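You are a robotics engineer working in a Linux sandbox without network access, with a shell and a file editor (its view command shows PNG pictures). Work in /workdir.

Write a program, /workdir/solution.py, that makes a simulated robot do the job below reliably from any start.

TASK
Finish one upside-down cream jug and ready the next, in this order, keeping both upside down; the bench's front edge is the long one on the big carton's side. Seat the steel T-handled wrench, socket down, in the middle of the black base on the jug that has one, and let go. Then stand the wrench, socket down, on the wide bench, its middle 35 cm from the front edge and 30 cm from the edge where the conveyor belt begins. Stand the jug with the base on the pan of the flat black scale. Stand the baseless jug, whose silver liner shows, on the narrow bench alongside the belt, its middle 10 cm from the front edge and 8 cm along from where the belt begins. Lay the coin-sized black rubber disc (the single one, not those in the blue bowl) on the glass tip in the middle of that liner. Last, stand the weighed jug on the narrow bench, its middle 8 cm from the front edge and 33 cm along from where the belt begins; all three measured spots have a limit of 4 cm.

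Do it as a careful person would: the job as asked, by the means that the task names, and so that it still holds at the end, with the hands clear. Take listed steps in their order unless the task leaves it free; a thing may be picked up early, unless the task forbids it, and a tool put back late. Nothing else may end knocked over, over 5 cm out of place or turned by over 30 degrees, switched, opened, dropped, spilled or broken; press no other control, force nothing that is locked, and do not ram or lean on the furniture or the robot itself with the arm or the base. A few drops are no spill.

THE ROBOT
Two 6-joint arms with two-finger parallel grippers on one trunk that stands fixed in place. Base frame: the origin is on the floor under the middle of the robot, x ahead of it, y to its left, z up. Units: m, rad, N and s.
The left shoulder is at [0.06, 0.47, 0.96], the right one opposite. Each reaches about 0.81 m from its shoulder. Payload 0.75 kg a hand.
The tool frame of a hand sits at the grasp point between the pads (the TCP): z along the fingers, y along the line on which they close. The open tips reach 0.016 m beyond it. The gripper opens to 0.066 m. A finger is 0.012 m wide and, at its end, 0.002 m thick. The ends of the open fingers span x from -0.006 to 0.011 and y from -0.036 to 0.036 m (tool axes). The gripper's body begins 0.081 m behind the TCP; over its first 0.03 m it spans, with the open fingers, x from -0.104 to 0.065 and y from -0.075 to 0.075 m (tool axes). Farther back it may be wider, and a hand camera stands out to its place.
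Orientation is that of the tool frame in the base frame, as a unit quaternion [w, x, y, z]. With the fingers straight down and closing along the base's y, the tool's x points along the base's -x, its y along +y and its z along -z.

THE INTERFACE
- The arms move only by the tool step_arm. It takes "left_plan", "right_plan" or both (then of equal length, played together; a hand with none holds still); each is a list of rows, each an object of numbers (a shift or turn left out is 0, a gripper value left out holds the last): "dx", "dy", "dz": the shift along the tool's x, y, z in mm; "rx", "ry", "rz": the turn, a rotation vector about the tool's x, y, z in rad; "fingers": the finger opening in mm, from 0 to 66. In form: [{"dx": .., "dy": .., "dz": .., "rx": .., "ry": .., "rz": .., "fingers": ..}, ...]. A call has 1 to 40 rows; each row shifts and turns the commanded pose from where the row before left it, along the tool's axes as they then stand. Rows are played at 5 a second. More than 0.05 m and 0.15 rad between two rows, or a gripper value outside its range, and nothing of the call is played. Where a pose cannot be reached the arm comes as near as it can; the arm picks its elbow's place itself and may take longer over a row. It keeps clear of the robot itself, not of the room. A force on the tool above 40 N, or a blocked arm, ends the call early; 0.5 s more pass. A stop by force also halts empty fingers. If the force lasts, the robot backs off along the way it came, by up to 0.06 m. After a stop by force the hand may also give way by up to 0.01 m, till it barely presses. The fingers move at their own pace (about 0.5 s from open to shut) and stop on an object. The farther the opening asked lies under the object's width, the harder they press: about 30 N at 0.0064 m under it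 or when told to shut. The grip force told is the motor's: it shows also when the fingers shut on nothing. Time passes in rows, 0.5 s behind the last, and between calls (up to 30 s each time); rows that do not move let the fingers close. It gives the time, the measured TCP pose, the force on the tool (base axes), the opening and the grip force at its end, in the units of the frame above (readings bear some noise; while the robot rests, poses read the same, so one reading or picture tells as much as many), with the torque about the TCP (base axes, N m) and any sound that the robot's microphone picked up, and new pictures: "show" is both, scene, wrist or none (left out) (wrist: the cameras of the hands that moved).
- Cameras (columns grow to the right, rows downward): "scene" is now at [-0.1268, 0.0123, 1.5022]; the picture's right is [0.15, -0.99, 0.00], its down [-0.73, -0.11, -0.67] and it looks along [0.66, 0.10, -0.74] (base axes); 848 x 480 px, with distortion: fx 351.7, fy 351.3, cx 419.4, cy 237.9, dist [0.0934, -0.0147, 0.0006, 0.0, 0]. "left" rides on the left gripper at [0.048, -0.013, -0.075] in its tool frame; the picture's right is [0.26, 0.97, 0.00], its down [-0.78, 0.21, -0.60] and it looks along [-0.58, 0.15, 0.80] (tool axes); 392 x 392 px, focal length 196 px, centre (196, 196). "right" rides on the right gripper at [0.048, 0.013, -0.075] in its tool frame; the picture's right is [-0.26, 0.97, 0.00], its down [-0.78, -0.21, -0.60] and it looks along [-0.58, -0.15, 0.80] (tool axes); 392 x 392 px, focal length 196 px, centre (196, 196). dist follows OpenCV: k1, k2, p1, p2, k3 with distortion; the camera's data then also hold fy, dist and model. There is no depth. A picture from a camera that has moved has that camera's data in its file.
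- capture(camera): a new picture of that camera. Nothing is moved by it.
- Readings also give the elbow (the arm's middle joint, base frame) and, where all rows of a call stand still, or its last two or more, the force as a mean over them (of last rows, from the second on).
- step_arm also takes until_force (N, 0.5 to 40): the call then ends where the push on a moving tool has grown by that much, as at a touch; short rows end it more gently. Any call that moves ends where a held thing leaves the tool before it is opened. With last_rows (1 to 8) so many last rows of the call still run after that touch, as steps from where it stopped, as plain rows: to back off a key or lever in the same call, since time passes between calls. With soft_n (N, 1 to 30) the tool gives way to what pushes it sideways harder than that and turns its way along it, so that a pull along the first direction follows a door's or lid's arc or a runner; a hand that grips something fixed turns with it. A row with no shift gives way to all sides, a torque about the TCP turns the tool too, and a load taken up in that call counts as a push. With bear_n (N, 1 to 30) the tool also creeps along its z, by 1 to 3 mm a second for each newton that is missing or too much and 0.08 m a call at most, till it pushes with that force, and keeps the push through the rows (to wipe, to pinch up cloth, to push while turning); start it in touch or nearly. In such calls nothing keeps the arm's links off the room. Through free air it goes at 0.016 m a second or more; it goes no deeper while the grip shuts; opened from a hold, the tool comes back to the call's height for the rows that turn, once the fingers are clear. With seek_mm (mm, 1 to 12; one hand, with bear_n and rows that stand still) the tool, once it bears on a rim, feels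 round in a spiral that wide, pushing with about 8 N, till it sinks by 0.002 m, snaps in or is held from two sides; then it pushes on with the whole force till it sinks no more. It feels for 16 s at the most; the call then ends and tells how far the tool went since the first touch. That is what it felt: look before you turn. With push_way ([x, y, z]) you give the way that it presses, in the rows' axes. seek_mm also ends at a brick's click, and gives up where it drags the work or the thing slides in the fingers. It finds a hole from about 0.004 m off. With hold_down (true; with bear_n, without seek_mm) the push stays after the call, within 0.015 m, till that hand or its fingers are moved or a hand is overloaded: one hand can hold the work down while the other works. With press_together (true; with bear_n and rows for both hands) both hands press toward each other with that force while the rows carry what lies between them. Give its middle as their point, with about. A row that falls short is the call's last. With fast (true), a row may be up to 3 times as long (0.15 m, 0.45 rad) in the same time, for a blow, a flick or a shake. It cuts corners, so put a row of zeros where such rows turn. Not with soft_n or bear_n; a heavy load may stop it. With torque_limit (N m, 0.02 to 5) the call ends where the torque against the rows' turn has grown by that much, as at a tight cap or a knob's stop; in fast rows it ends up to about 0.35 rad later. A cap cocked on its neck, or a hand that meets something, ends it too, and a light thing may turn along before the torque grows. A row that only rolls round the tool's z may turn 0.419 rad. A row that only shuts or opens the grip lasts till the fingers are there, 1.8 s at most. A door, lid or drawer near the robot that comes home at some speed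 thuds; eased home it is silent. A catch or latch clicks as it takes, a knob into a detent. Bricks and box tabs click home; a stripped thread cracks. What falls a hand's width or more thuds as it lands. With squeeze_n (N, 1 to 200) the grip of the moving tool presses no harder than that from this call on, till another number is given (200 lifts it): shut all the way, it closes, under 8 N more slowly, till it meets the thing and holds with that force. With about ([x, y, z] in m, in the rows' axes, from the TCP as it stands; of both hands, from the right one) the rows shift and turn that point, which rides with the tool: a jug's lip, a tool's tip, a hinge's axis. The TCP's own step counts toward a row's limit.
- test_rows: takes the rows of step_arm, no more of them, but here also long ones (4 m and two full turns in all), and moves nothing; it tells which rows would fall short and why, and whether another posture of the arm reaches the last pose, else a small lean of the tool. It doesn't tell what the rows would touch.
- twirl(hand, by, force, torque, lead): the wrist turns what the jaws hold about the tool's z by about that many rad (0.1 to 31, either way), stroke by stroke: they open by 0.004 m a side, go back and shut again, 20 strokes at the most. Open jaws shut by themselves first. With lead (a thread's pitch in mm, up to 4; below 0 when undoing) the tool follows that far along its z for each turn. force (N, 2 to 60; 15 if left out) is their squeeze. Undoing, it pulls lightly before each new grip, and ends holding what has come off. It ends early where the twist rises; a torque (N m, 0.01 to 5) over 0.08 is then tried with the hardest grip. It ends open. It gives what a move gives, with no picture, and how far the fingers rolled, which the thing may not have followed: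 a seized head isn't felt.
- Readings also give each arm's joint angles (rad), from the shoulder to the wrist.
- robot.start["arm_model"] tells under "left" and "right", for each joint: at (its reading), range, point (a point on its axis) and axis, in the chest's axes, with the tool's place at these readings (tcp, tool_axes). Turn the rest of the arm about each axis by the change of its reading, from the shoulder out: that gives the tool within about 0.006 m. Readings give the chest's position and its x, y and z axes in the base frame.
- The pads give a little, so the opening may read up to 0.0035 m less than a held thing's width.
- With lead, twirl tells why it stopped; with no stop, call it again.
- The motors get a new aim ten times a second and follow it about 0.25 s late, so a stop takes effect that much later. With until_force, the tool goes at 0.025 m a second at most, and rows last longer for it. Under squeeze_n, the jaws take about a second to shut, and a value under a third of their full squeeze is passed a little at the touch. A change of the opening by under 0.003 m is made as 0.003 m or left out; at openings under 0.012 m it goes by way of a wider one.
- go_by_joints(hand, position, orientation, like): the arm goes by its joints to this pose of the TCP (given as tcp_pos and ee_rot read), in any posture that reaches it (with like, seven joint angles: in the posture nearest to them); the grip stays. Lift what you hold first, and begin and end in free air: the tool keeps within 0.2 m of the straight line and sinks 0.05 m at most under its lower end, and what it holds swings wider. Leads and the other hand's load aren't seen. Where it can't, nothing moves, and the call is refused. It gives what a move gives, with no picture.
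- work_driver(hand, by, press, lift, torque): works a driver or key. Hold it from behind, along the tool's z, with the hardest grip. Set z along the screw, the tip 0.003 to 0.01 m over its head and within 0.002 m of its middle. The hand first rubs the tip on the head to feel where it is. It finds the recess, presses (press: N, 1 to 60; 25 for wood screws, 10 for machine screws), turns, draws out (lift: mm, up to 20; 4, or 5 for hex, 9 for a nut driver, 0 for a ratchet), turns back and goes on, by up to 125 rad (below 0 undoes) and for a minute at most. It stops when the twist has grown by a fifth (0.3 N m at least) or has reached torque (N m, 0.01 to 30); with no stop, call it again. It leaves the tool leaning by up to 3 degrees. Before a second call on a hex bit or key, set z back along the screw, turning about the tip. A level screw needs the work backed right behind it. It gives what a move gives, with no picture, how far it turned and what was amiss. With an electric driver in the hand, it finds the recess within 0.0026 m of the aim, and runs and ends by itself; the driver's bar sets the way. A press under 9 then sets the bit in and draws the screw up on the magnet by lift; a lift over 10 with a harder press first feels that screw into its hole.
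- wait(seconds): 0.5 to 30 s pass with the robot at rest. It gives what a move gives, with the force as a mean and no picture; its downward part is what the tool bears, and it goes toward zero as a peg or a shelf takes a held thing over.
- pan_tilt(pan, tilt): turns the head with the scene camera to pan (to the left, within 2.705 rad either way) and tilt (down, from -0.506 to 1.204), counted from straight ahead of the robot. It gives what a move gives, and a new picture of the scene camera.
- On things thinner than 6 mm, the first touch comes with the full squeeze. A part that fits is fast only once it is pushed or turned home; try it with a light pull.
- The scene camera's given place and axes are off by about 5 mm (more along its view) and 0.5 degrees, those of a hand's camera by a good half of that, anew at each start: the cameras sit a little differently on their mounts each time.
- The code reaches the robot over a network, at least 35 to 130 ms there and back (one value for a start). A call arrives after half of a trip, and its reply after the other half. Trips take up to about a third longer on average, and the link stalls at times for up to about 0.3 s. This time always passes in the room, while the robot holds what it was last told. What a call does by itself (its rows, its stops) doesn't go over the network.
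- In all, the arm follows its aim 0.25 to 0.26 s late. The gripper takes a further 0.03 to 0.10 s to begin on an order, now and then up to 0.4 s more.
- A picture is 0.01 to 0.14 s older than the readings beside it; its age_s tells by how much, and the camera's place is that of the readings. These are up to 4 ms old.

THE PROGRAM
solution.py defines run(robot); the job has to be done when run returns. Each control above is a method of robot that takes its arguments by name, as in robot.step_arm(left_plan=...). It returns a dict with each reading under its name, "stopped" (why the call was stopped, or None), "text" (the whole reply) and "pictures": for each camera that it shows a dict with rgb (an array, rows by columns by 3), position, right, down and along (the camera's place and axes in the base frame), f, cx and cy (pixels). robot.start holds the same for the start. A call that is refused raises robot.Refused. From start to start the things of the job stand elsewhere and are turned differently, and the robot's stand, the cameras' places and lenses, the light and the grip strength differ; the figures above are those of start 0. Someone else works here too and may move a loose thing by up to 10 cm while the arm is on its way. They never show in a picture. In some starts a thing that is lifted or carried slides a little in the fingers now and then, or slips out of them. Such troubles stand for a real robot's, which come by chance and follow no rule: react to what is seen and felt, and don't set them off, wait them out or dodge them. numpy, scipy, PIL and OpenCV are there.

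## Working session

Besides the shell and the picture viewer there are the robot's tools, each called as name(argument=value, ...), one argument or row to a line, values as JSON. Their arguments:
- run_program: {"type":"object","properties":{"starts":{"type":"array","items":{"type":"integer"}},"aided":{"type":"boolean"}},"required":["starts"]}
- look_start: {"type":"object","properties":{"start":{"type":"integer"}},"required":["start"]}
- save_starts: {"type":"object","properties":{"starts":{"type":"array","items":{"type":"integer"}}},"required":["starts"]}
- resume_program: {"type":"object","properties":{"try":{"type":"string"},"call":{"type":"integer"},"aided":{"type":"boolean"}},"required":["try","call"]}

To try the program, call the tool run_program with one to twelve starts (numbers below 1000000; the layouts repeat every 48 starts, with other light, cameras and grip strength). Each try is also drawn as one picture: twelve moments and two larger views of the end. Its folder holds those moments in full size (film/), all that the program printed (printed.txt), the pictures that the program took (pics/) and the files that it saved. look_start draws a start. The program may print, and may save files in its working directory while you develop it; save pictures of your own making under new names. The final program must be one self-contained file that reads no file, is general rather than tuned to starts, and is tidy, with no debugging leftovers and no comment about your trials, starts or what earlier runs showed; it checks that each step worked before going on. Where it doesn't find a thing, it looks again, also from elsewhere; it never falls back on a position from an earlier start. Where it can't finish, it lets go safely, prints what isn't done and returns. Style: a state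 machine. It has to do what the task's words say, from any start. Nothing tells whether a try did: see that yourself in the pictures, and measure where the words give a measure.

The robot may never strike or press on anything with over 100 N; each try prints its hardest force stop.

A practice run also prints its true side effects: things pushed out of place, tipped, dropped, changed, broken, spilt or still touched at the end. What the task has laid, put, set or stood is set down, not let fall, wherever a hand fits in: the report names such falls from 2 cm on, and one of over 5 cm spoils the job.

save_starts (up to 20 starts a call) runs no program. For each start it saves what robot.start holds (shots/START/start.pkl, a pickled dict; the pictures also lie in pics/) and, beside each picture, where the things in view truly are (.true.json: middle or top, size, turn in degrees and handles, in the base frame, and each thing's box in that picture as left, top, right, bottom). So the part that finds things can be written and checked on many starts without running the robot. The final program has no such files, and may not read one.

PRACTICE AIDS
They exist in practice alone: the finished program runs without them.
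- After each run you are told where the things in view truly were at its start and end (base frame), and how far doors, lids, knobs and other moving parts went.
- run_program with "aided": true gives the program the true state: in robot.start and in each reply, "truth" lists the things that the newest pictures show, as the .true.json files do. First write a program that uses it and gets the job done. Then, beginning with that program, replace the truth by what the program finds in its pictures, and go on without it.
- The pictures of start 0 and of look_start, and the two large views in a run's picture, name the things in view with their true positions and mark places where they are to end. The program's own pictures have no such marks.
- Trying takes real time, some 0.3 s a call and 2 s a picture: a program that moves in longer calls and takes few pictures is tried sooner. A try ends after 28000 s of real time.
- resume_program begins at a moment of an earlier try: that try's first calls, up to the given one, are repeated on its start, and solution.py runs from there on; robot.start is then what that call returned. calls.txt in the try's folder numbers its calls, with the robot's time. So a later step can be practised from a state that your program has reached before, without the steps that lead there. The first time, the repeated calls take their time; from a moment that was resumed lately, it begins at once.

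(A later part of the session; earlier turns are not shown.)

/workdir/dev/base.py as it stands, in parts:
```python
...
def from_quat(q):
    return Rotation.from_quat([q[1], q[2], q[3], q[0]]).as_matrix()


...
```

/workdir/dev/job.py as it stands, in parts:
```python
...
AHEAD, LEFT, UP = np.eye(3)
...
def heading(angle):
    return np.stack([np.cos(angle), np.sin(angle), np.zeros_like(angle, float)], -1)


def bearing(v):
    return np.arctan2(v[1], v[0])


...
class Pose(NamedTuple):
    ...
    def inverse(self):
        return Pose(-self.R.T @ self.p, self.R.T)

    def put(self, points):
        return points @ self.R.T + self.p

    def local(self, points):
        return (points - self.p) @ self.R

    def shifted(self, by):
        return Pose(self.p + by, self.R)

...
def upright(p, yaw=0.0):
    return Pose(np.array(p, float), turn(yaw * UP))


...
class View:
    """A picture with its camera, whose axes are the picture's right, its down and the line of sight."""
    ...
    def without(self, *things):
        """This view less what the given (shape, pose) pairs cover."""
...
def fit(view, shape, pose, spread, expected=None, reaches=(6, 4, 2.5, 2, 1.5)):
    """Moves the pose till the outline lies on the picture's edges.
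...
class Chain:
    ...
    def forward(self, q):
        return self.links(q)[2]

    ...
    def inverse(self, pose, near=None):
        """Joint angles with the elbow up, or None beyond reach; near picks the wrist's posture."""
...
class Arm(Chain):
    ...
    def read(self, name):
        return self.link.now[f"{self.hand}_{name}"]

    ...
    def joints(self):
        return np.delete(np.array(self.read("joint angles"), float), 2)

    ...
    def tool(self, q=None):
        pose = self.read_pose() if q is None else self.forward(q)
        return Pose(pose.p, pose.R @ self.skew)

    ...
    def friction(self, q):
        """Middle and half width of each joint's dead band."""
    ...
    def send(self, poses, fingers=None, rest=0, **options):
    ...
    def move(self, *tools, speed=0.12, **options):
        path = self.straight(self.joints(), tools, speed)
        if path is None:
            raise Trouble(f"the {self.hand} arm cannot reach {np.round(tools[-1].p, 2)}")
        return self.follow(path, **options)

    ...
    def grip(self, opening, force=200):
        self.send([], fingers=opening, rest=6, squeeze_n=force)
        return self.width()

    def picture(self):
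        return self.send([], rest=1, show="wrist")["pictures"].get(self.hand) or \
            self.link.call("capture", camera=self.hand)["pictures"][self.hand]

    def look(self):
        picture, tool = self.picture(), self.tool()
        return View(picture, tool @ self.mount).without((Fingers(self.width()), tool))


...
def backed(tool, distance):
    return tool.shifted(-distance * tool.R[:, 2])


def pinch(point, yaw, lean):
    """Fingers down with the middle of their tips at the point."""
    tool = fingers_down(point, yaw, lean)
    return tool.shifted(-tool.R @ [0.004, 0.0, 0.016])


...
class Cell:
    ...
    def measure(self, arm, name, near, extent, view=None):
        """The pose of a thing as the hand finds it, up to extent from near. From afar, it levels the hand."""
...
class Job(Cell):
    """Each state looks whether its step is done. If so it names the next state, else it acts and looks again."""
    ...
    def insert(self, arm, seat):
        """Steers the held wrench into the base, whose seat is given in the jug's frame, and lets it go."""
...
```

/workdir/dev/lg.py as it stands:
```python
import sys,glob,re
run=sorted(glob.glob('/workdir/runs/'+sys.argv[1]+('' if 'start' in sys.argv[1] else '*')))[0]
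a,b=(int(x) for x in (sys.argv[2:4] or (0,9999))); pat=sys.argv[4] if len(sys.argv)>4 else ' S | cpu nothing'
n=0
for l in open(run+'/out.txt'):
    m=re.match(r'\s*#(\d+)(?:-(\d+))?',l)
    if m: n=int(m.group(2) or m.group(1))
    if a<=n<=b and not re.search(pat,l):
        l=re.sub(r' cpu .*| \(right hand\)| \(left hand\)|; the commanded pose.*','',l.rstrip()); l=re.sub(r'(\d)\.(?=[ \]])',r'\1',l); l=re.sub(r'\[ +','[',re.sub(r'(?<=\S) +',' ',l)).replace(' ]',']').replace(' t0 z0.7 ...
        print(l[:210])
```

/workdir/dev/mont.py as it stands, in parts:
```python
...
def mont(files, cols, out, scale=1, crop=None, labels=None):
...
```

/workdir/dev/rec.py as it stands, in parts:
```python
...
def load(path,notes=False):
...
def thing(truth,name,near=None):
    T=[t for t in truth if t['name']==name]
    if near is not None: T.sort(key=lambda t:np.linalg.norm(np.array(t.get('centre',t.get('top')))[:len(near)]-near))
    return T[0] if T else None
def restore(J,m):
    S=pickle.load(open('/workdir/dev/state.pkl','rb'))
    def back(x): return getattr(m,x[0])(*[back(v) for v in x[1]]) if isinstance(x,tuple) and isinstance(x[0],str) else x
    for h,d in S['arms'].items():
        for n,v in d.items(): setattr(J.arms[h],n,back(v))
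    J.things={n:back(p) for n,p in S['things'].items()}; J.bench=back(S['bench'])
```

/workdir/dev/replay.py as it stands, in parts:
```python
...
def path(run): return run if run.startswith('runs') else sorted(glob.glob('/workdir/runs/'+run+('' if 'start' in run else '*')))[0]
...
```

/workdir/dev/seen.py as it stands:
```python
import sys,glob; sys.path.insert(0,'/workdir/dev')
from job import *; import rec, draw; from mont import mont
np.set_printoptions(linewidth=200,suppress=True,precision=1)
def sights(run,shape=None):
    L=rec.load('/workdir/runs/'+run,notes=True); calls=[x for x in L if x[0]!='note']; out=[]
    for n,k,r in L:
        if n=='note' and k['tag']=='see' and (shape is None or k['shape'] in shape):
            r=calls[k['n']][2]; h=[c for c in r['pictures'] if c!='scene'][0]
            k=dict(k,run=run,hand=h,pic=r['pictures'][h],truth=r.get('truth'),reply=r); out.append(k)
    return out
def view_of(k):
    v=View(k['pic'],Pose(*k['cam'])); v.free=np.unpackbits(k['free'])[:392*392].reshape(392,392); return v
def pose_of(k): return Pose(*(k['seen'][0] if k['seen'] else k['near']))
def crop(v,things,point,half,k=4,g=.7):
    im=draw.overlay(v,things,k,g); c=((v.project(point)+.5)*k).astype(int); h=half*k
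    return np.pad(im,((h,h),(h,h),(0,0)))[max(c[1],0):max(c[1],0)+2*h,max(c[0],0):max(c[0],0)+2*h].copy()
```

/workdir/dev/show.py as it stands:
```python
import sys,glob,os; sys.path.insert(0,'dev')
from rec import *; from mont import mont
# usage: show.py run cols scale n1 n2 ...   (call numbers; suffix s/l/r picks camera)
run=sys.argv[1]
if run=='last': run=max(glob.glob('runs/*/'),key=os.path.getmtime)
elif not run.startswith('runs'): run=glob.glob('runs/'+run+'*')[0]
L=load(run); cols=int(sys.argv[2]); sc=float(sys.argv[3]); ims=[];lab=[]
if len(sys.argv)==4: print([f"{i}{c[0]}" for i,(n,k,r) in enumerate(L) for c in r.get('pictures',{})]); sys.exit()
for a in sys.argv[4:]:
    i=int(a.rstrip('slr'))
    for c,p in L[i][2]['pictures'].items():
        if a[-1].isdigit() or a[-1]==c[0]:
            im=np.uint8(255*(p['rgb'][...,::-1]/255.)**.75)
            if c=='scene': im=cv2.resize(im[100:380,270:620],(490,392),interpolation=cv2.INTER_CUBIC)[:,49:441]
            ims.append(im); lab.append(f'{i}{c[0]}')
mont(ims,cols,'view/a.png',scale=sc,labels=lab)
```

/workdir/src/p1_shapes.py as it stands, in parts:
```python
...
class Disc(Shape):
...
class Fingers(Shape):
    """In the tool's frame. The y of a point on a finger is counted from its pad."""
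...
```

```bash
cd /workdir && cat > /tmp/a.py <<'E'
from seen import *
L=rec.load('runs/021_start4')
for n,(nm,k,r) in enumerate(L[:38]):
    t=rec.thing(r.get('truth',[]),'rubber tip guard'); h='right'
    rows=k.get('right_plan',[])
    print(n,len(rows),rows and rows[0].get('fingers'),np.array(r[h+'_tcp_pos'])*1000,'w',r[h+'_gripper_width'],r[h+'_grip_force'],'F',r[h+'_wrist_force'],t and (t['centre'],t['tilt']),list(r['pictures']),(r.get('stopped') or '')[-90:-50])
E
./py /tmp/a.py; python3 dev/show.py 021 4 1.1 13 15 17 30 32 34
```

```text
0 0 [] [ 379.9 -212.   743.3] w 0.0417 0.1 F [-8.3, -6.6, 7.6] ([0.38, -0.21, 0.724], 0) [] 
1 1 None [ 380.1 -211.8  743.3] w 0.0417 0.1 F [-8.6, -6.5, 7.4] ([0.38, -0.21, 0.724], 0) ['right'] 
2 2 None [ 380.1 -211.   743.3] w 0.0417 0.0 F [8.6, 4.5, -6.9] ([0.38, -0.21, 0.724], 0) [] 
3 2 None [ 377.8 -211.1  742.9] w 0.0417 0.1 F [10.9, 6.3, -9.6] ([0.38, -0.21, 0.724], 0) [] 
4 2 None [ 377.9 -210.2  743.2] w 0.0417 0.0 F [8.8, 7.4, -8.0] ([0.38, -0.21, 0.724], 0) [] 
5 2 None [ 375.7 -213.3  742. ] w 0.0417 0.0 F [1.7, 2.0, -9.4] ([0.38, -0.21, 0.724], 0) [] 
6 1 None [ 375.6 -213.6  742. ] w 0.0417 0.0 F [2.4, 1.4, -9.5] ([0.38, -0.21, 0.724], 0) ['right'] 
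7 2 None [ 379.5 -212.   743.7] w 0.0417 0.1 F [-2.6, -1.5, -7.3] ([0.38, -0.21, 0.724], 0) [] 
8 2 None [ 380.2 -210.3  744.2] w 0.0417 0.0 F [-5.9, -2.6, 5.3] ([0.38, -0.21, 0.724], 0) [] 
9 2 None [ 379.5 -212.2  742.9] w 0.0417 0.0 F [-6.3, -4.2, 4.3] ([0.38, -0.21, 0.724], 0) [] 
10 2 None [ 379.4 -212.5  742.7] w 0.0417 0.1 F [-5.2, -4.1, 2.7] ([0.38, -0.21, 0.724], 0) [] 
11 1 None [ 379.  -211.9  742.7] w 0.0417 0.1 F [-5.7, -4.6, 3.9] ([0.38, -0.21, 0.724], 0) ['right'] 
12 2 None [ 378.5 -212.3  743. ] w 0.0417 0.0 F [10.9, 6.1, -12.2] ([0.38, -0.21, 0.724], 0) [] 
13 1 None [ 378.4 -212.3  743.3] w 0.0417 0.1 F [9.9, 6.4, -11.5] ([0.38, -0.21, 0.724], 0) ['right'] 
14 6 0.0 [ 378.  -211.8  746.4] w 0.0 0.1 F [0.1, 2.0, -5.4] ([0.379, -0.207, 0.724], 0) [] 
15 1 None [ 378.1 -211.8  746.5] w 0.0 0.1 F [1.2, 1.9, -6.0] ([0.379, -0.207, 0.724], 0) ['right'] 
16 5 None [ 377.7 -212.1  759.7] w 0.0 0.2 F [9.9, 7.0, -11.7] ([0.379, -0.207, 0.724], 0) [] 
17 1 None [ 377.6 -212.2  759.8] w 0.0 0.0 F [7.1, 5.4, -10.6] ([0.379, -0.207, 0.724], 0) ['right'] 
18 5 None [ 379.1 -212.3  749.2] w 0.0 0.1 F [1.7, -0.5, 5.7] ([0.379, -0.207, 0.724], 0) [] 
19 6 42.0 [ 378.2 -212.9  747.4] w 0.0423 0.0 F [-2.4, -2.5, 4.5] ([0.379, -0.207, 0.724], 0) [] 
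20 3 None [ 377.3 -213.1  753.4] w 0.0423 0.0 F [10.0, 5.7, -11.8] ([0.379, -0.207, 0.724], 0) [] 
21 1 None [ 377.1 -213.3  753.5] w 0.0423 0.1 F [10.3, 5.5, -11.8] ([0.379, -0.207, 0.724], 0) ['right'] 
22 4 None [ 376.7 -207.5  743.2] w 0.0423 0.1 F [-7.9, -6.6, 8.3] ([0.379, -0.207, 0.724], 0) [] 
23 2 None [ 376.9 -207.2  742.5] w 0.0423 0.1 F [-8.6, -4.0, 6.5] ([0.379, -0.207, 0.724], 0) [] 
24 2 None [ 377.7 -209.1  741.7] w 0.0423 0.1 F [-8.4, -3.4, 5.9] ([0.379, -0.207, 0.724], 0) [] 
25 1 None [ 377.9 -209.2  741.7] w 0.0423 0.2 F [-8.3, -3.2, 5.6] ([0.379, -0.207, 0.724], 0) ['right'] 
26 1 None [ 378.1 -209.1  741.7] w 0.0423 0.0 F [-5.9, -3.3, 5.8] ([0.379, -0.207, 0.724], 0) ['right'] 
27 2 None [ 378.1 -209.   741.5] w 0.0423 0.1 F [11.0, 6.3, -8.3] ([0.379, -0.207, 0.724], 0) [] 
28 2 None [ 376.1 -209.9  741.2] w 0.0423 0.0 F [6.6, 4.1, -11.5] ([0.379, -0.207, 0.724], 0) [] 
29 2 None [ 376.1 -209.7  741.5] w 0.0423 0.0 F [5.7, 4.5, -8.3] ([0.379, -0.207, 0.724], 0) [] 
30 2 None [ 377.4 -207.8  742.9] w 0.0423 0.1 F [11.8, 8.1, -10.2] ([0.379, -0.207, 0.724], 0) [] 
31 1 None [ 377.2 -208.3  742.7] w 0.0423 0.1 F [8.8, 3.5, -9.6] ([0.379, -0.207, 0.724], 0) ['right'] 
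32 6 0.0 [ 377.5 -207.4  746.1] w 0.0007 0.1 F [0.3, -1.3, -0.4] ([0.379, -0.204, 0.724], 1) [] w 4 (right hand): the held thing left th
33 1 None [ 377.5 -207.4  746.1] w 0.0007 0.1 F [0.9, -1.4, 0.5] ([0.379, -0.204, 0.724], 0) ['right'] 
34 3 None [ 379.2 -207.3  744.9] w 0.0 25.6 F [-11.0, -8.4, 11.1] ([0.38, -0.204, 0.724], 3) [] 
35 2 None [ 379.5 -206.3  744.2] w 0.0 25.8 F [-15.2, -11.6, 15.9] ([0.38, -0.204, 0.723], 6) [] 
36 2 None [ 379.6 -206.   744. ] w 0.0 25.5 F [-11.8, -12.0, 21.5] ([0.38, -0.203, 0.723], 6) [] 
37 2 None [ 379.8 -205.8  743.6] w 0.0 25.3 F [-6.4, -10.4, 25.5] ([0.38, -0.203, 0.723], 7) [] 
```

```bash
cd /workdir && cat > solution.py <<'E'
import sys; sys.path.insert(0,'/workdir/dev')
import numpy as np, rec, job, pickle
from job import *
np.set_printoptions(suppress=True,precision=1,linewidth=200)
def run(robot):
    R=rec.Rec(robot); J=Job(R); rec.restore(J,job); a=J.arms['right']; pose=J.things['disc'].shifted(a.offset); out=[]
    def tr():
        d=rec.thing(R.truth,'rubber tip guard'); return np.array(d['centre'])*1000,d['tilt']
    yaw=bearing(a.tool().R[:,2])-pose.yaw()
    for h,op,force,x in ((.001,.025,200,0),(-.001,.025,200,0),(-.003,.025,200,0),(-.001,.022,200,0),(-.001,0,5,0),(-.001,.025,200,.003),(-.001,.025,200,-.003),(.003,.009,200,0)):
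        hold=pinch(h*UP+x*heading(yaw),yaw,.3)
        try:
            a.move(backed(pose@hold,.012),speed=.04,fingers=.042)
            pose=J.measure(a,'disc',pose,.008); a.move(backed(pose@hold,.007),speed=.03)
            pose=J.measure(a,'disc',pose,.008); a.move(pose@hold,speed=.02)
            v0=a.look(); pose=J.measure(a,'disc',pose,.008,v0); t0=a.tool(); d0=tr(); n0=R.n; F=a.read('wrist_force')
            got=pose.local(t0.put(np.array([.004,0,.016])))*1000
            w=a.grip(op,force); gf=a.read('grip_force'); a.picture(); t1=a.tool(); d1=tr()
            a.move(a.tool().shifted(.02*UP),speed=.03); v1=a.look(); t2=a.tool(); d2=tr()
            print(h,op,force,x,'tips',got,'F',F,'w %.1f'%(w*1000),gf,'grip: hand',(t1.p-t0.p)*1000,'disc',d1[0]-d0[0],d1[1],'lift rel',d2[0]-d0[0]-(t2.p-t0.p)*1000,d2[1],'n',n0,R.n)
            out.append((n0,R.n,tuple(t0.inverse()@pose),w,tuple(a.mount)))
            a.move(t1.shifted(.001*UP),speed=.03)
        except Trouble as t: print(h,t)
        a.grip(.042)
    pickle.dump(out,open('out.pkl','wb'))
E
```

```text
(no output)
```

resume_program(
  try="019_start4",
  call=172,
  aided=true,
)

```text
start 4: the program ran to its end; ended at 467 s after 73 calls; force stops 1, the hardest at 40 N; side effects: none; picture: runs/022_start4/film.png
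truly, at the start (base frame, m): socket wrench middle [0.388, -0.288, 0.756], turned -136.0 degrees; jug base middle [0.378, -0.122, 0.96], turned 78.0 degrees; based vacuum jug middle [0.383, -0.098, 0.841], turned 78.0 degrees; baseless vacuum jug middle [0.454, 0.11, 0.841], turned 180.0 degrees; rubber tip guard middle [0.38, -0.21, 0.724], turned -90.0 degrees; glass tip of the liner top [0.479, 0.11, 0.943], turned 60.0 degrees; jug base middle [0.459, -0.45, 0.896], turned -52.0 degrees; jug base middle [0.461, -0.45, 0.878], turned 80.0 degrees; jug base middle [0.461, -0.45, 0.86], turned -171.0 degrees; jug base middle [0.46, -0.45, 0.842], turned 35.0 degrees; jug lid middle [0.379, -0.119, 0.729], turned to 0.0 degrees (shut 0.0, open 70.0); jug base middle [0.461, -0.45, 0.824], turned 156.0 degrees; jug base middle [0.46, -0.45, 0.806], turned 62.0 degrees; jug lid middle [0.476, 0.11, 0.729], turned to 0.0 degrees (shut 0.0, open 70.0)
truly, at the end (base frame, m): socket wrench middle [0.645, 0.338, 0.756], turned -122.0 degrees; jug base middle [0.535, -0.169, 0.978], turned 77.0 degrees; end bench top [0.73, 0.8, 0.72], turned -90.0 degrees; based vacuum jug middle [0.541, -0.145, 0.859], turned 77.0 degrees; baseless vacuum jug middle [0.389, -0.038, 0.841], turned -170.0 degrees; rubber tip guard middle [0.409, -0.206, 0.724], turned -91.0 degrees; glass tip of the liner top [0.414, -0.034, 0.943], turned 70.0 degrees; kitchen scale middle [0.55, -0.2, 0.729], turned 0.0 degrees; jug lid middle [0.411, -0.034, 0.729], turned to 0.0 degrees (shut 0.0, open 70.0); kitchen scale tare button middle [0.605, -0.286, 0.739], slid to -0.0 (shut 0.0, open 0.002); jug base middle [0.46, -0.449, 0.752], turned 172.0 degrees; jug base middle [0.46, -0.45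, 0.734], turned -157.0 degrees; jug base middle [0.459, -0.45, 0.77], turned 9.0 degrees; jug base middle [0.46, -0.45, 0.788], turned -36.0 degrees; jug base middle [0.46, -0.45, 0.806], turned 62.0 degrees; jug base middle [0.461, -0.45, 0.824], turned 156.0 degrees
truly, parts that move: jug lid turns from 0 (shut) to 70 (open) degrees: 0 at the start, 0 to 0 on the way, 0 at the end; jug lid turns from 0 (shut) to 70 (open) degrees: 0 at the start, 0 to 0 on the way, 0 at the end; kitchen scale tare button slides from 0 (shut) to 2 (open) mm: -0 at the start, -0 to -0 on the way, -0 at the end; jug lid turns from 0 (shut) to 70 (open) degrees: 0 at the start, 0 to 0 on the way, 0 at the end
0.001 the right arm was stopped: stopped in row 1 (right hand): the held thing left the tool; the commanded pose is now the measured one
-0.001 the right arm was stopped: stopped in row 3 (right hand): the held thing left the tool; the commanded pose is now the measured one
-0.003 the right arm was stopped: stopped in row 5 (right hand): the held thing left the tool; the commanded pose is now the measured one
-0.001 the right arm was stopped: stopped in row 3 (right hand): the held thing left the tool; the commanded pose is now the measured one
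-0.001 0 5 0 tips [0.9 0.4 1.6] F [-11.0, -8.7, 11.2] w 23.0 5.4 grip: hand [ 2.5  2.  -0.4] disc [3. 1. 1.] 3 lift rel [ 0.4 -1.3  0.9] 3 n 39 43
-0.001 the right arm was stopped: stopped in row 4 (right hand): the held thing left the tool; the commanded pose is now the measured one
-0.001 0.025 200 -0.003 tips [ 1.6 -2.7  1.9] F [-12.0, -9.5, 18.6] w 25.9 1.7 grip: hand [ 1.1  1.3 -0.1] disc [ 3.  1. -1.] 4 lift rel [  2.7   0.1 -14.1] 0 n 59 63
0.003 the right arm was stopped: stopped in row 1 (right hand): the force on the tool passed its limit at 40 N (the readings are from after the stop); the commanded pose is now the measured one
```

```bash
cd /workdir && sed -i 's/021_start4/022_start4/; s/\[:38\]/[:]/' /tmp/a.py && ./py /tmp/a.py | grep -v "^[0-9]* 1 None" | cut -c1-150 | head -60; python3 dev/show.py 022 4 1.1 5 7 13 39 41 43 59 61
```

```text
0 0 [] [ 379.9 -212.   743.3] w 0.0417 0.1 F [-8.3, -6.6, 7.6] ([0.38, -0.21, 0.724], 0) [] 
1 2 42.0 [ 379.  -213.3  743.3] w 0.0417 0.1 F [9.5, 7.9, -12.7] ([0.38, -0.21, 0.724], 0) [] 
3 2 None [ 377.9 -212.2  744.8] w 0.0417 0.0 F [11.0, 6.8, -10.2] ([0.38, -0.21, 0.724], 0) [] 
5 4 None [ 380.6 -210.6  740.3] w 0.0417 0.0 F [-5.0, -3.3, 7.6] ([0.38, -0.21, 0.724], 0) [] 
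7 6 25.0 [ 381.  -209.6  740.5] w 0.0252 1.6 F [-2.9, -1.9, 7.6] ([0.381, -0.21, 0.725], 4) [] 
9 6 42.0 [ 381.1 -209.7  740.5] w 0.0421 0.2 F [0.5, -0.9, -0.5] ([0.382, -0.21, 0.724], 0) [] 
10 3 42.0 [ 377.3 -217.8  746.7] w 0.0421 0.0 F [9.3, 7.2, -11.7] ([0.382, -0.21, 0.724], 0) [] 
12 3 None [ 380.3 -214.1  745.1] w 0.0421 0.2 F [-7.7, -7.3, 7.0] ([0.382, -0.21, 0.724], 0) [] 
14 5 None [ 382.7 -212.5  739. ] w 0.0417 0.0 F [-11.8, -11.1, 17.8] ([0.382, -0.21, 0.724], 0) [] 
16 6 25.0 [ 385.7 -211.3  738.8] w 0.0248 1.8 F [-0.7, -0.6, 1.5] ([0.388, -0.208, 0.726], 2) [] w 3 (right hand): the held thing left th
17 6 42.0 [ 384.4 -210.7  739.3] w 0.0411 0.0 F [-1.3, 0.3, 2.8] ([0.387, -0.208, 0.724], 0) [] 
18 3 42.0 [ 378.6 -215.2  741.3] w 0.0417 0.1 F [9.4, 8.1, -11.2] ([0.387, -0.208, 0.724], 0) [] 
20 4 None [ 384.6 -211.7  742.5] w 0.0417 0.2 F [-4.7, -4.5, 7.4] ([0.387, -0.208, 0.724], 0) [] 
22 5 None [ 387.1 -211.   738.9] w 0.0406 0.1 F [-19.9, -15.7, 22.3] ([0.387, -0.208, 0.724], 0) [] 
24 6 25.0 [ 390.9 -211.1  739.2] w 0.0249 0.7 F [0.1, -1.5, 2.1] ([0.394, -0.208, 0.731], 14) [] w 5 (right hand): the held thing left th
25 6 42.0 [ 389.9 -210.2  739.2] w 0.0416 0.0 F [0.0, -1.0, 2.2] ([0.393, -0.207, 0.724], 0) [] 
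26 3 42.0 [ 384.4 -212.6  742.2] w 0.0419 0.1 F [10.1, 7.3, -11.9] ([0.393, -0.207, 0.724], 0) [] 
28 3 None [ 389.3 -210.8  744.8] w 0.0419 0.1 F [-11.8, -4.8, 5.0] ([0.393, -0.207, 0.724], 0) [] 
30 5 None [ 392.6 -209.5  739.3] w 0.0413 0.1 F [-14.5, -13.2, 19.1] ([0.393, -0.207, 0.724], 0) [] 
32 6 22.0 [ 396.5 -208.6  738.9] w 0.0217 7.2 F [1.9, 0.1, -1.4] ([0.398, -0.208, 0.729], 10) [] w 3 (right hand): the held thing left th
33 6 42.0 [ 394.9 -207.7  739.2] w 0.0413 0.2 F [-1.7, 0.3, 1.6] ([0.397, -0.208, 0.724], 0) [] 
34 4 42.0 [ 389.8 -212.8  743.1] w 0.0417 0.1 F [7.5, 5.6, -11.2] ([0.397, -0.208, 0.724], 0) [] 
36 3 None [ 394.6 -211.1  743.9] w 0.0417 0.0 F [-11.0, -5.8, 5.9] ([0.397, -0.208, 0.724], 0) [] 
38 4 None [ 396.5 -209.5  739.2] w 0.0414 0.1 F [-10.0, -8.4, 10.2] ([0.397, -0.208, 0.724], 0) [] 
40 6 0.0 [ 399.2 -207.5  738.9] w 0.023 5.4 F [-9.5, -5.1, 6.2] ([0.4, -0.207, 0.725], 3) [] 
42 6 None [ 399.4 -207.1  755.3] w 0.0228 5.0 F [8.9, 4.8, -11.0] ([0.4, -0.207, 0.741], 3) [] 
44 5 None [ 399.5 -207.5  739.6] w 0.0228 6.1 F [-1.0, -1.1, 6.7] ([0.4, -0.207, 0.726], 3) [] 
45 6 42.0 [ 400.  -207.1  739.7] w 0.0418 0.0 F [0.4, 1.5, 6.1] ([0.401, -0.207, 0.724], 0) [] 
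46 3 42.0 [ 396.1 -209.   748.6] w 0.0418 0.1 F [10.1, 6.9, -12.4] ([0.401, -0.207, 0.724], 0) [] 
48 3 None [ 400.5 -207.9  745.2] w 0.0418 0.1 F [-9.8, -4.8, 7.5] ([0.401, -0.207, 0.724], 0) [] 
50 5 None [ 401.7 -206.6  739.2] w 0.0414 0.1 F [-10.8, -9.3, 16.4] ([0.401, -0.207, 0.724], 0) [] 
52 6 25.0 [ 404.7 -206.5  739.2] w 0.0245 2.5 F [-4.4, -1.6, 1.2] ([0.406, -0.208, 0.729], 9) [] w 4 (right hand): the held thing left th
53 6 42.0 [ 401.9 -205.1  739.4] w 0.0416 0.0 F [-4.3, -2.4, 4.4] ([0.405, -0.208, 0.724], 0) [] 
54 4 42.0 [ 396.3 -213.6  744. ] w 0.0423 0.0 F [9.8, 8.1, -10.7] ([0.405, -0.208, 0.724], 0) [] 
56 3 None [ 400.7 -213.2  744.5] w 0.0423 0.0 F [-10.8, -5.8, 6.0] ([0.405, -0.208, 0.724], 0) [] 
58 5 None [ 405.1 -212.1  739. ] w 0.0415 0.1 F [-15.1, -9.2, 20.3] ([0.405, -0.208, 0.724], 0) [] 
60 6 25.0 [ 406.2 -210.8  738.9] w 0.0259 1.7 F [-11.7, -7.2, 13.0] ([0.408, -0.207, 0.723], 4) [] 
62 6 None [ 405.7 -210.9  753. ] w 0.0254 0.0 F [10.5, 7.6, -12.6] ([0.408, -0.207, 0.724], 0) [] 
64 5 None [ 405.6 -211.8  740.1] w 0.0253 0.1 F [-2.9, -0.7, 7.3] ([0.408, -0.207, 0.724], 0) [] 
65 6 42.0 [ 406.4 -212.3  739.2] w 0.0423 0.1 F [0.7, -1.0, 6.5] ([0.408, -0.207, 0.724], 0) [] 
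66 4 42.0 [ 403.1 -213.8  747.5] w 0.0423 0.1 F [8.0, 5.1, -11.3] ([0.408, -0.207, 0.724], 0) [] 
68 3 None [ 406.9 -210.   750.2] w 0.0423 0.1 F [-11.1, -6.8, 5.5] ([0.408, -0.207, 0.724], 0) [] 
70 5 None [ 407.7 -207.5  740.3] w 0.0423 0.1 F [-9.8, -6.0, 7.3] ([0.408, -0.207, 0.724], 0) [] 
72 6 9.0 [ 409.5 -206.2  742.9] w 0.0248 0.1 F [1.1, -0.3, 2.2] ([0.409, -0.206, 0.724], 2) [] at 40 N (the readings are from after the
73 6 42.0 [ 409.8 -206.3  742.7] w 0.0417 0.0 F [3.1, 1.0, 1.7] ([0.409, -0.206, 0.724], 0) [] 
```

```bash
cd /workdir && cat > solution.py <<'E'
import sys; sys.path.insert(0,'/workdir/dev')
import numpy as np, rec, job, pickle
from job import *
np.set_printoptions(suppress=True,precision=1,linewidth=200)
def run(robot):
    R=rec.Rec(robot); J=Job(R); rec.restore(J,job); a=J.arms['right']; pose=J.things['disc'].shifted(a.offset); out=[]
    def tr():
        d=rec.thing(R.truth,'rubber tip guard'); return np.array(d['centre'])*1000,d['tilt']
    yaw=bearing(a.tool().R[:,2])-pose.yaw(); W=bearing(a.tool().R[:,2]); F=np.array([heading(W),heading(W+np.pi/2),UP])
    for force,x,lean in ((5,0,.3),(5,.003,.3),(5,.006,.3),(5,-.003,.3),(3,.003,.3),(7,.003,.3),(2,.003,.3),(5,.002,.1),(5,.003,.45),(5,.002,.2)):
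        hold=pinch(.001*UP+x*heading(yaw),yaw,lean)
        try:
            a.move(backed(pose@hold,.025),speed=.05,fingers=.042)
            pose=J.measure(a,'disc',pose,.008); a.move((pose@hold).shifted(.005*UP),speed=.03)
            a.send([a.aim.shifted(-.007*UP)]); F0=a.read('wrist_force')
            q=a.joints(); a.send([a.forward(q-a.friction(q)[0])])
            v0=a.look(); pose=J.measure(a,'disc',pose,.008,v0); t0=a.tool(); d0=tr(); n0=R.n
            got=F@(t0.put(np.array([.004,0,.016]))-pose.p)*1000
            w=a.grip(0,force); gf=a.read('grip_force'); a.picture(); t1=a.tool(); d1=tr()
            a.move(a.tool().shifted(.02*UP),speed=.03); v1=a.look(); t2=a.tool(); d2=tr()
            print(force,x,lean,'tips',got,'F',F0,'w %.1f'%(w*1000),gf,'grip: hand',F@(t1.p-t0.p)*1000,'disc',F@(d1[0]-d0[0]),d1[1],'lift rel',F@(d2[0]-d0[0]-(t2.p-t0.p)*1000),d2[1],'n',n0,R.n)
            out.append((n0,R.n,tuple(t0.inverse()@pose),w,tuple(a.mount),a.skew,d2[0]-d0[0]-(t2.p-t0.p)*1000,d2[1]))
            a.move(t1.shifted(.001*UP),speed=.03)
        except Trouble as t: print(force,x,lean,t)
        a.grip(.042)
    pickle.dump(out,open('out.pkl','wb'))
E
```

```text
(no output)
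```

resume_program(
  try="019_start4",
  call=172,
  aided=true,
)

```text
start 4: the program ran to its end; ended at 552 s after 120 calls; force stops 0; side effects: none; picture: runs/023_start4/film.png
truly, at the start (base frame, m): socket wrench middle [0.388, -0.288, 0.756], turned -136.0 degrees; jug base middle [0.378, -0.122, 0.96], turned 78.0 degrees; based vacuum jug middle [0.383, -0.098, 0.841], turned 78.0 degrees; baseless vacuum jug middle [0.454, 0.11, 0.841], turned 180.0 degrees; rubber tip guard middle [0.38, -0.21, 0.724], turned -90.0 degrees; glass tip of the liner top [0.479, 0.11, 0.943], turned 60.0 degrees; jug base middle [0.459, -0.45, 0.896], turned -52.0 degrees; jug base middle [0.461, -0.45, 0.878], turned 80.0 degrees; jug base middle [0.461, -0.45, 0.86], turned -171.0 degrees; jug base middle [0.46, -0.45, 0.842], turned 35.0 degrees; jug lid middle [0.379, -0.119, 0.729], turned to 0.0 degrees (shut 0.0, open 70.0); jug base middle [0.461, -0.45, 0.824], turned 156.0 degrees; jug base middle [0.46, -0.45, 0.806], turned 62.0 degrees; jug lid middle [0.476, 0.11, 0.729], turned to 0.0 degrees (shut 0.0, open 70.0)
truly, at the end (base frame, m): socket wrench middle [0.645, 0.338, 0.756], turned -122.0 degrees; jug base middle [0.535, -0.169, 0.978], turned 77.0 degrees; end bench top [0.73, 0.8, 0.72], turned -90.0 degrees; based vacuum jug middle [0.541, -0.145, 0.859], turned 77.0 degrees; baseless vacuum jug middle [0.393, -0.029, 0.841], turned -166.0 degrees; rubber tip guard middle [0.403, -0.199, 0.724], turned -91.0 degrees; glass tip of the liner top [0.417, -0.023, 0.943], turned 74.0 degrees; kitchen scale middle [0.55, -0.2, 0.729], turned 0.0 degrees; jug lid middle [0.414, -0.024, 0.729], turned to 0.0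 degrees (shut 0.0, open 70.0); kitchen scale tare button middle [0.605, -0.286, 0.739], slid to -0.0 (shut 0.0, open 0.002); jug base middle [0.46, -0.449, 0.752], turned 172.0 degrees; jug base middle [0.46, -0.45, 0.734], turned -157.0 degrees; jug base middle [0.459, -0.45, 0.77], turned 9.0 degrees; jug base middle [0.46, -0.45, 0.788], turned -36.0 degrees; jug base middle [0.46, -0.45, 0.806], turned 62.0 degrees; jug base middle [0.461, -0.45, 0.824], turned 156.0 degrees
truly, parts that move: jug lid turns from 0 (shut) to 70 (open) degrees: 0 at the start, 0 to 0 on the way, 0 at the end; jug lid turns from 0 (shut) to 70 (open) degrees: 0 at the start, 0 to 0 on the way, 0 at the end; kitchen scale tare button slides from 0 (shut) to 2 (open) mm: -0 at the start, -0 to -0 on the way, -0 at the end; jug lid turns from 0 (shut) to 70 (open) degrees: 0 at the start, 0 to 0 on the way, 0 at the end
5 0 0.3 tips [ 2.7 -2.3  2. ] F [-10.9, -9.0, 15.3] w 23.6 4.0 grip: hand [ 0.2 -0.3  0.3] disc [ 0.7 -2.9  1. ] 1 lift rel [ 0.2 -2.3  1. ] 1 n 6 10
5 0.003 0.3 tips [ 3.2 -1.7  2.3] F [-11.1, -9.6, 16.6] w 23.2 4.7 grip: hand [ 0.7 -0.2  0.2] disc [ 0.5 -1.9  1. ] 1 lift rel [-0.4 -2.1  0.6] 1 n 18 22
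5 0.006 0.3 tips [6.7 0.8 1.7] F [-9.5, -7.8, 11.6] w 23.5 4.0 grip: hand [-0.1 -1.1  0.4] disc [ 0.2 -1.   2. ] 1 lift rel [ 0.  -0.1  1.5] 1 n 30 34
5 -0.003 0.3 tips [-1.1 -2.3  2.4] F [-10.5, -9.7, 14.7] w 15.7 4.7 grip: hand [ 0.1 -0.1  1.5] disc [ 1.5 -1.7 -1. ] 4 lift rel [  2.7  -2.  -19.9] 0 n 42 46
3 0.003 0.3 tips [ 2.5 -0.7  1.6] F [-9.5, -7.9, 11.7] w 24.9 2.7 grip: hand [0.5 0.  0.2] disc [-1.  -0.2  2. ] 3 lift rel [-2.2 -0.6  2.3] 3 n 54 58
7 0.003 0.3 tips [ 3.4 -1.2  2. ] F [-10.0, -7.0, 11.6] w 23.3 4.8 grip: hand [-0.5 -0.3  0. ] disc [ 1.2 -0.7  1. ] 3 lift rel [ 1.1 -0.4  0.5] 2 n 66 70
2 0.003 0.3 tips [ 5.1 -0.8  1.8] F [-11.6, -10.2, 13.7] w 22.7 3.1 grip: hand [ 0.4 -0.5  0.4] disc [ 1.2 -0.7  2. ] 3 lift rel [-0.5 -0.2  1.2] 3 n 78 82
5 0.002 0.1 tips [ 2.  -0.8  0.5] F [-7.9, -8.0, 7.5] w 23.5 4.4 grip: hand [ 0.2 -0.1  0.1] disc [-0.7 -1.2  1. ] 3 lift rel [-1.  -1.   1.1] 3 n 90 94
5 0.003 0.45 tips [ 5.1 -2.9  3. ] F [-6.5, -4.3, 9.3] w 23.6 4.3 grip: hand [-1.  -0.8 -0.1] disc [ 0.  -4.1  2. ] 2 lift rel [ 0.1 -3.4  1.9] 3 n 102 106
5 0.002 0.2 tips [ 3.9 -0.7  1.3] F [-9.9, -7.5, 8.2] w 24.2 3.2 grip: hand [ 0.9 -0.1  0.5] disc [ 0.2 -1.   1. ] 2 lift rel [-0.9 -0.8  1.1] 2 n 114 118
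```

```bash
cd /workdir && cat > dev/t_disc6.py <<'E'
from seen import *
import pickle
L=rec.load('runs/023_start4'); out=pickle.load(open('runs/023_start4/out.pkl','rb')); ims=[]; E=[]
for n0,n1,rel,w,mount,skew,true,tilt in out:
    if w<.02: continue
    r=L[n1][2]; w_,x,y,z=r['right_ee_rot']; T=Pose(np.array(r['right_tcp_pos']),Rotation.from_quat([x,y,z,w_]).as_matrix()@skew)
    v=View(r['pictures']['right'],T@Pose(*mount)).without((Fingers(w),T)); P=T@Pose(*rel)
    W=bearing(T.R[:,2]); F=np.array([heading(W),heading(W+np.pi/2),UP])
    P0=upright(P.p,W); P=P0.shifted(-T.local(P0.p)[1]*T.R[:,1]); sh=Disc((w+.0012)/.029); e=[]
    for sp in ([.001,.001,.001,.04,.04,.001],[.004,.004,.004,.1,.1,.001]):
        f=fit(v,sh,P.shifted(.0012*UP),sp); e+=[*(F@((f.pose.p-P0.p)*1000-true))]
        print('%.2f/%d'%(f.share,f.count),'est',F@(f.pose.p-P0.p)*1000,'tilt',np.degrees(F@f.pose.tilt())[:2],end=' | ')
    E.append(e+[*(F@((P.p+.0012*UP-P0.p)*1000-true))])
    print('true',F@true,tilt); ims.append(crop(v,[(sh,f.pose)],P.p,38,5,.5))
print(np.mean(E,0),np.std(E,0))
mont(ims,5,'/workdir/view/a.png')
E
./py dev/t_disc6.py
```

```text
0.99/66 est [ 1.4 -2.4  0.9] tilt [0.7 2.6] | 0.99/67 est [ 2.2 -2.6  0. ] tilt [0.7 1.8] | true [ 0.2 -2.3  1. ] 1
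0.99/70 est [ 0.2 -1.9  0.3] tilt [0.1 1.8] | 0.97/70 est [ 0.7 -2.  -0.3] tilt [0.1 1.3] | true [-0.4 -2.1  0.6] 1
0.97/73 est [0.9 0.5 0.6] tilt [-2.5  1.9] | 0.97/73 est [1.3 0.4 0.1] tilt [-3.3  1.5] | true [ 0.  -0.1  1.5] 1
0.97/68 est [-0.1 -1.   0.5] tilt [0.9 1.9] | 0.97/68 est [ 0.  -1.1  0.3] tilt [0.8 1.8] | true [-2.2 -0.6  2.3] 3
0.93/64 est [ 1.6 -1.5  0.8] tilt [-1.8  2. ] | 0.94/66 est [ 2.4 -1.7 -0.3] tilt [-2.9  1.1] | true [ 1.1 -0.4  0.5] 2
0.93/67 est [-0.1 -0.9  1.2] tilt [0.9 2.7] | 0.92/66 est [-0.6 -0.8  1.8] tilt [1.  3.6] | true [-0.5 -0.2  1.2] 3
0.87/60 est [ 0.3 -1.1  0.6] tilt [-1.7  1.7] | 0.94/65 est [ 0.7 -1.2 -0.3] tilt [-3.3  0.7] | true [-1.  -0.9  1.1] 3
0.96/67 est [ 1.9 -3.2  1.9] tilt [0.4 3. ] | 0.97/69 est [ 2.5 -3.3  1.3] tilt [0.5 2.7] | true [ 0.1 -3.4  1.9] 3
0.99/71 est [-0.3 -0.9  0.3] tilt [-2.1  1.9] | 0.95/69 est [-0.2 -0.9  0. ] tilt [-2.9  1.8] | true [-1.  -0.7  1.1] 2
[ 1.  -0.2 -0.4  1.4 -0.3 -0.9  0.4  0.1 -0. ] [0.6 0.5 0.6 0.7 0.5 0.7 0.9 0.5 0.5]
```

View /workdir/view/a.png

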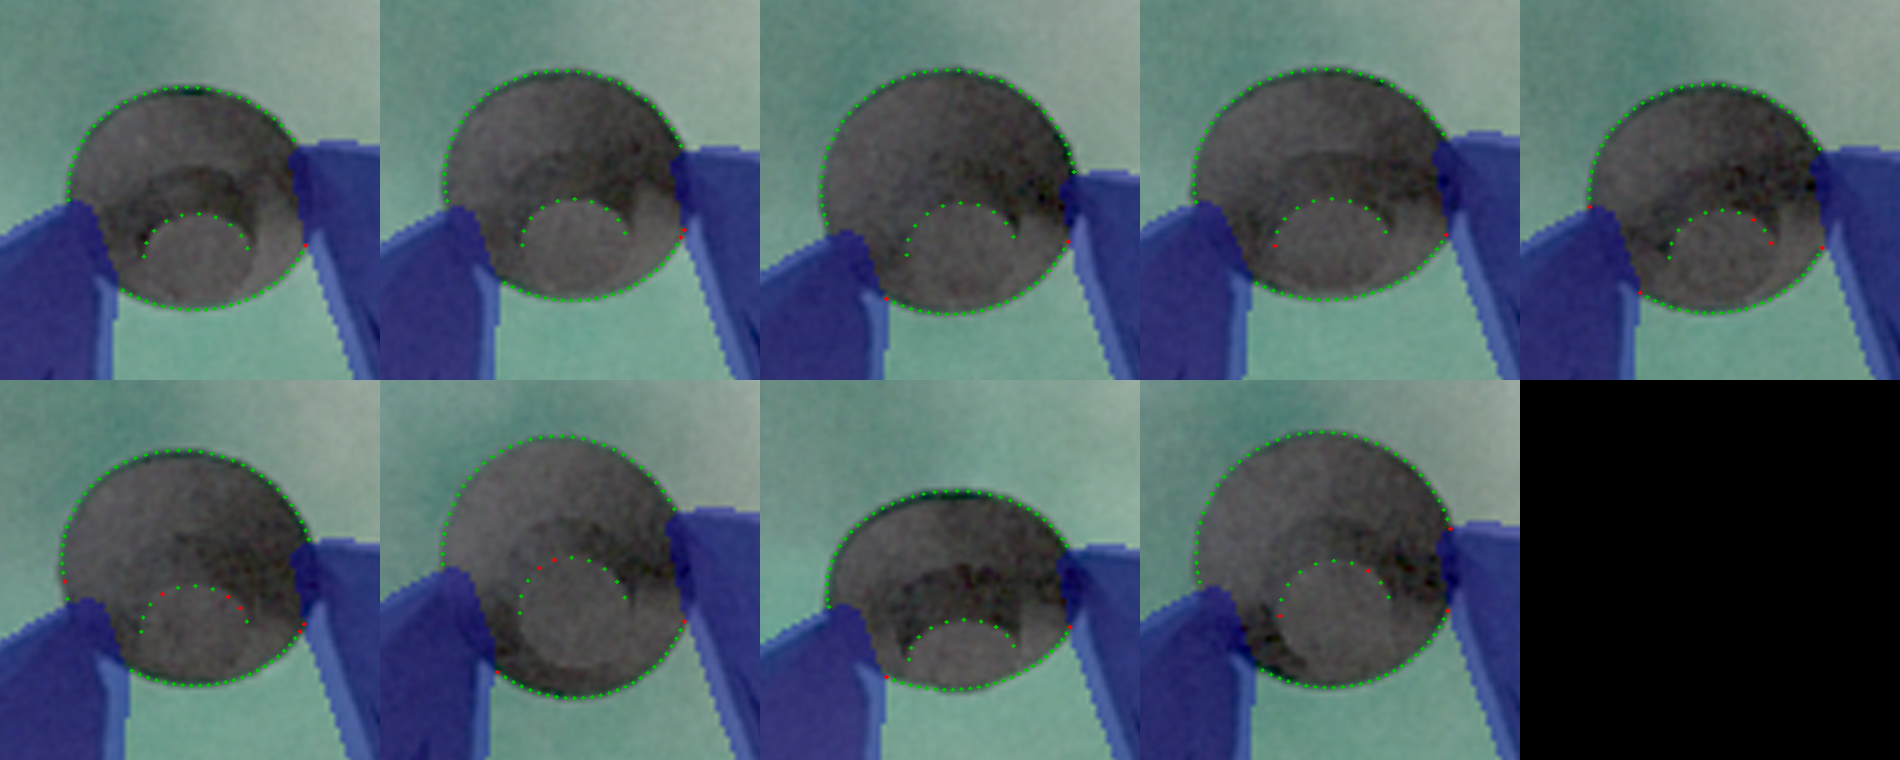

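```bash
cd /workdir && for o in .0006 .0002; do sed "s/w+.0012/w+$o/" dev/t_disc6.py > /tmp/b.py; ./py /tmp/b.py | tail -4; done; cat dev/stiff.py | head -30; python3 dev/lg.py 019_start2 10 50 ' S ' | cut -c1-200
```

```text
0.88/61 est [ 0.  -0.9  1. ] tilt [-2.   1.7] | 0.94/65 est [ 0. -1.  1.] tilt [-3.3  2.1] | true [-1.  -0.9  1.1] 3
0.97/69 est [ 1.4 -3.1  2.3] tilt [0.5 3.1] | 0.97/69 est [ 1.5 -3.1  2.2] tilt [0.6 3.2] | true [ 0.1 -3.4  1.9] 3
0.89/66 est [-0.6 -0.8  0.8] tilt [-2.4  2. ] | 0.89/66 est [-0.7 -0.8  0.9] tilt [-3.2  2.3] | true [-1.  -0.7  1.1] 2
[ 0.7 -0.1 -0.   0.6 -0.1  0.2  0.4  0.1 -0. ] [0.6 0.5 0.6 0.8 0.5 0.8 0.9 0.5 0.5]
0.86/59 est [-0.1 -0.9  1.2] tilt [-2.1  1.6] | 0.90/62 est [-0.5 -0.8  2.2] tilt [-3.6  3.5] | true [-1.  -0.9  1.1] 3
0.96/68 est [ 1.1 -3.1  2.6] tilt [0.2 3.1] | 0.93/66 est [ 0.7 -3.   2.9] tilt [0.4 3.7] | true [ 0.1 -3.4  1.9] 3
0.89/66 est [-0.8 -0.7  1. ] tilt [-2.3  1.9] | 0.88/65 est [-1.3 -0.6  1.8] tilt [-3.4  3.1] | true [-1.  -0.7  1.1] 2
[ 0.5 -0.   0.2 -0.2  0.1  1.1  0.4  0.1 -0. ] [0.6 0.5 0.6 0.9 0.5 0.9 0.9 0.5 0.5]
from job import *; import rec,glob,sys
np.set_printoptions(suppress=True,precision=2,linewidth=200)
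def pose(r,h):
    w,x,y,z=r[h+'_ee_rot']; return Pose(np.array(r[h+'_tcp_pos']),Rotation.from_quat([x,y,z,w]).as_matrix())
def jac(C,q):
    T=C.forward(q); J=[]
    for e in np.eye(6):
        U=C.forward(q+1e-5*e); J.append(np.r_[U.p-T.p,turn_of(U.R@T.R.T)]/1e-5)
    return np.array(J).T
def samples(run):
    L=rec.load(run); aim={h:pose(L[0][2],h) for h in SIDE}; out=[]; last={}
    for n,(nm,k,r) in enumerate(L[1:],1):
        for h in SIDE:
            if nm=='go_by_joints' and k['hand']==h:
                w,x,y,z=k['orientation']; aim[h]=Pose(np.array(k['position']),Rotation.from_quat([x,y,z,w]).as_matrix())
            elif nm=='step_arm' and h+'_plan' in k:
                for w in k[h+'_plan']: aim[h]=aim[h]@Pose(np.array([w.get(a,0) for a in('dx','dy','dz')])/1000,turn([w.get(a,0) for a in('rx','ry','rz')]))
            else: continue
            if r['stopped'] or 'out of reach' in r.get('text',''): aim[h]=pose(r,h); continue
            C=Chain(h); q=np.delete(r[h+'_joint angles'],2); c=C.inverse(aim[h],q)
            if c is None: continue
            tau=jac(C,q).T@np.r_[r[h+'_wrist_force'],r[h+'_ft_torque']]
            out.append(dict(n=n,h=h,q=q,lag=q-c,tau=tau,F=np.array(r[h+'_wrist_force']),d=C.stretch(q),dq=q-last.get(h,q),w=r[h+'_gripper_width'],g=r[h+'_grip_force'],reach=length((pose(r,h).p-C.shoulder)[:2]))); last[h]=q
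    return out
if __name__=='__main__':
  for run in sys.argv[1:]:
    S=samples('runs/'+run)
    for h in SIDE:
        s=[x for x in S if x['h']==h and abs(x['q'][4])>.3 and np.abs(x['lag']).max()<.1]; lag=np.array([x['lag'] for x in s]); tau=np.array([x['tau'] for x in s])
        K=[np.polyfit(lag[:,j],tau[:,j],1) for j in range(6)]
  #11-11 choose right z [0.25, 0.24, -0.94] p [439 -273.4 782.2] q [24.3 24.6 117.9 20 19.6 -37.4] dyaw -11 q [46.4 17.9 74.6 -5 68 14.6]
  #13 find H Wrench 0.77/161 [450.4 -292.6 711.6] yaw 46.4 tilt [-2.5 -2.7] d [11.3 -14.2 -8.5]
  #15 find H Wrench 0.75/264 [439.1 -282.6 715.2] yaw 47.1 tilt [0 1.4] d [0.1 0.7 4.5]
  #11-20 take w 6.2 off [4.1 -6.8 -4.8] skew [-3.4 0.1 1.3] held-nominal [-0.9 0.1 0.2]
  #22 held H Wrench 0.44/97 [440.3 -281.8 738.2] yaw 46.4 tilt [-3 2.8] d [5.5 5 -4.5]
  #21-22 check_load w 6.0 socket w [436 -290 784] y-136 t0 z0.747
  #25 held H Wrench 0.47/102 [467.9 -156.2 1011.9] yaw 30.6 tilt [-1.8 -0.5] d [0.5 -0.7 2.6]
  #25-25 check_load w 6.0 socket w [462 -159 1050] y-148 t1 z1.013
  #25 find H BasedJug 0.83/62 [432.1 -108.8 716.6] yaw 79.2 tilt [2.6 0.3] d [5.4 -3.3 1.2]
  #28 held H Wrench 0.45/95 [433.2 -126.7 977.5] yaw 34.3 tilt [-1 -0.2] d [0.6 -0.6 3]
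  #28-28 check_load w 6.0 socket w [428 -129 1015] y-147 t4 z0.975
  #28 find H BasedJug 0.80/87 [435.1 -125.3 717.3] yaw 79.2 tilt [-0.5 -0.5] d [-1 1.8 2.5]
  #27-28 compare est [-0.5 -1.6 13.1] [0.1 -0.1 0.1] true [0.2 -6.5 15] t4 dyaw 0.0
  #30 held H Wrench 0.46/97 [432.8 -127.3 979.6] yaw 34.3 tilt [-1.4 0.2] d [0.7 -0.6 3.2]
  #30-30 check_load w 6.0 socket w [428 -129 1017] y-147 t3 z0.978
  #30 find H BasedJug 0.79/84 [434.9 -125.5 717.4] yaw 79.2 tilt [-0.5 -0.5] d [-0 -0.2 0.1]
  #29-30 compare est [-0.9 -1.8 15] [0 0.2 -0] true [0.2 -6.5 17] t3 dyaw 0.0
  #32 held H Wrench 0.45/97 [429.9 -126 980.6] yaw 33.6 tilt [-1.1 2.9] d [-0.3 -1.6 3]
  #32-32 check_load w 6.0 socket w [429 -127 1018] y-147 t3 z0.978
  #32 find H BasedJug 0.81/88 [434.8 -125.2 717.7] yaw 79.1 tilt [-0.5 -0.4] d [0.3 0.3 0.3]
  #31-32 compare est [0.2 -0.2 15.8] [-0.2 -0 0.1] true [1.2 -4.5 18] t3 dyaw 0.0
  #34 held H Wrench 0.46/98 [431.2 -121.5 969] yaw 33.2 tilt [1.6 1.9] d [-0.3 -1.6 3.6]
  #34-34 check_load w 6.0 socket w [429 -125 1006] y-147 t4 z0.965
  #34 find H BasedJug 0.69/73 [434.6 -124.6 717.5] yaw 79.1 tilt [-0.4 -0.2] d [0.5 0.2 -0.2]
  #33-34 compare est [0.1 1.8 3.8] [0.1 -0.5 0.3] true [1.2 -2.5 6] t4 dyaw 0.0
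  #34-39 touch_down True lag [0.1 4.3 7.7] F [8.9, 12.9, 15.1]
  #43 find H BasedJug 0.64/78 [434.7 -125.4 719.3] yaw 79.0 tilt [-0.3 -0.2] d [0.2 -1.2 1.7]
  #43 rest H Wrench 0.72/254 [436.2 -123.5 960.5] yaw 34.2 tilt [-2.7 0.3] d [2.6 3.5 -2.8]
  seated wrench 0.7236467236467237 254 [2.3 -0.7 -2.8] [-2.1 1.8 0.1]
  #45 find H BasedJug 0.78/103 [433.9 -126.9 717.9] yaw 79.0 tilt [-0.3 -0.1] d [-0.4 -1.5 -1.4]
  #45 rest H Wrench 0.77/238 [435.6 -124.8 957.3] yaw 33.9 tilt [-2.4 0.4] d [2.5 3.4 -4.6]
  seated wrench 0.7652733118971061 238 [2.3 -0.4 -4.6] [-1.8 1.7 -0]
  #42-45 is_seated True true [2.2 -0.5 0] t0 dyaw 0.0
#45 stand_wrench t=84.1 socket w [430 -123 1000] y-147 t0 z0.964; based va [433 -98 841] y78; baseless [560 133 841] y-1; rubber t [430 -210 724] y-90 t0 z0.72
  #47-47 choose left z [0.46, -0.76, -0.45] p [479.8 -85 1028.9] q [50.9 35.6 63.9 21.5 18.9 66.1] dyaw 60 q [6.7 50.9 88.5 18.5 -23.3 76.6]
  #49 find H Wrench 0.62/121 [431.5 -121.4 946.2] yaw 30.4 tilt [4.4 -1.8] d [-1.9 -14.5 -17.9]
```

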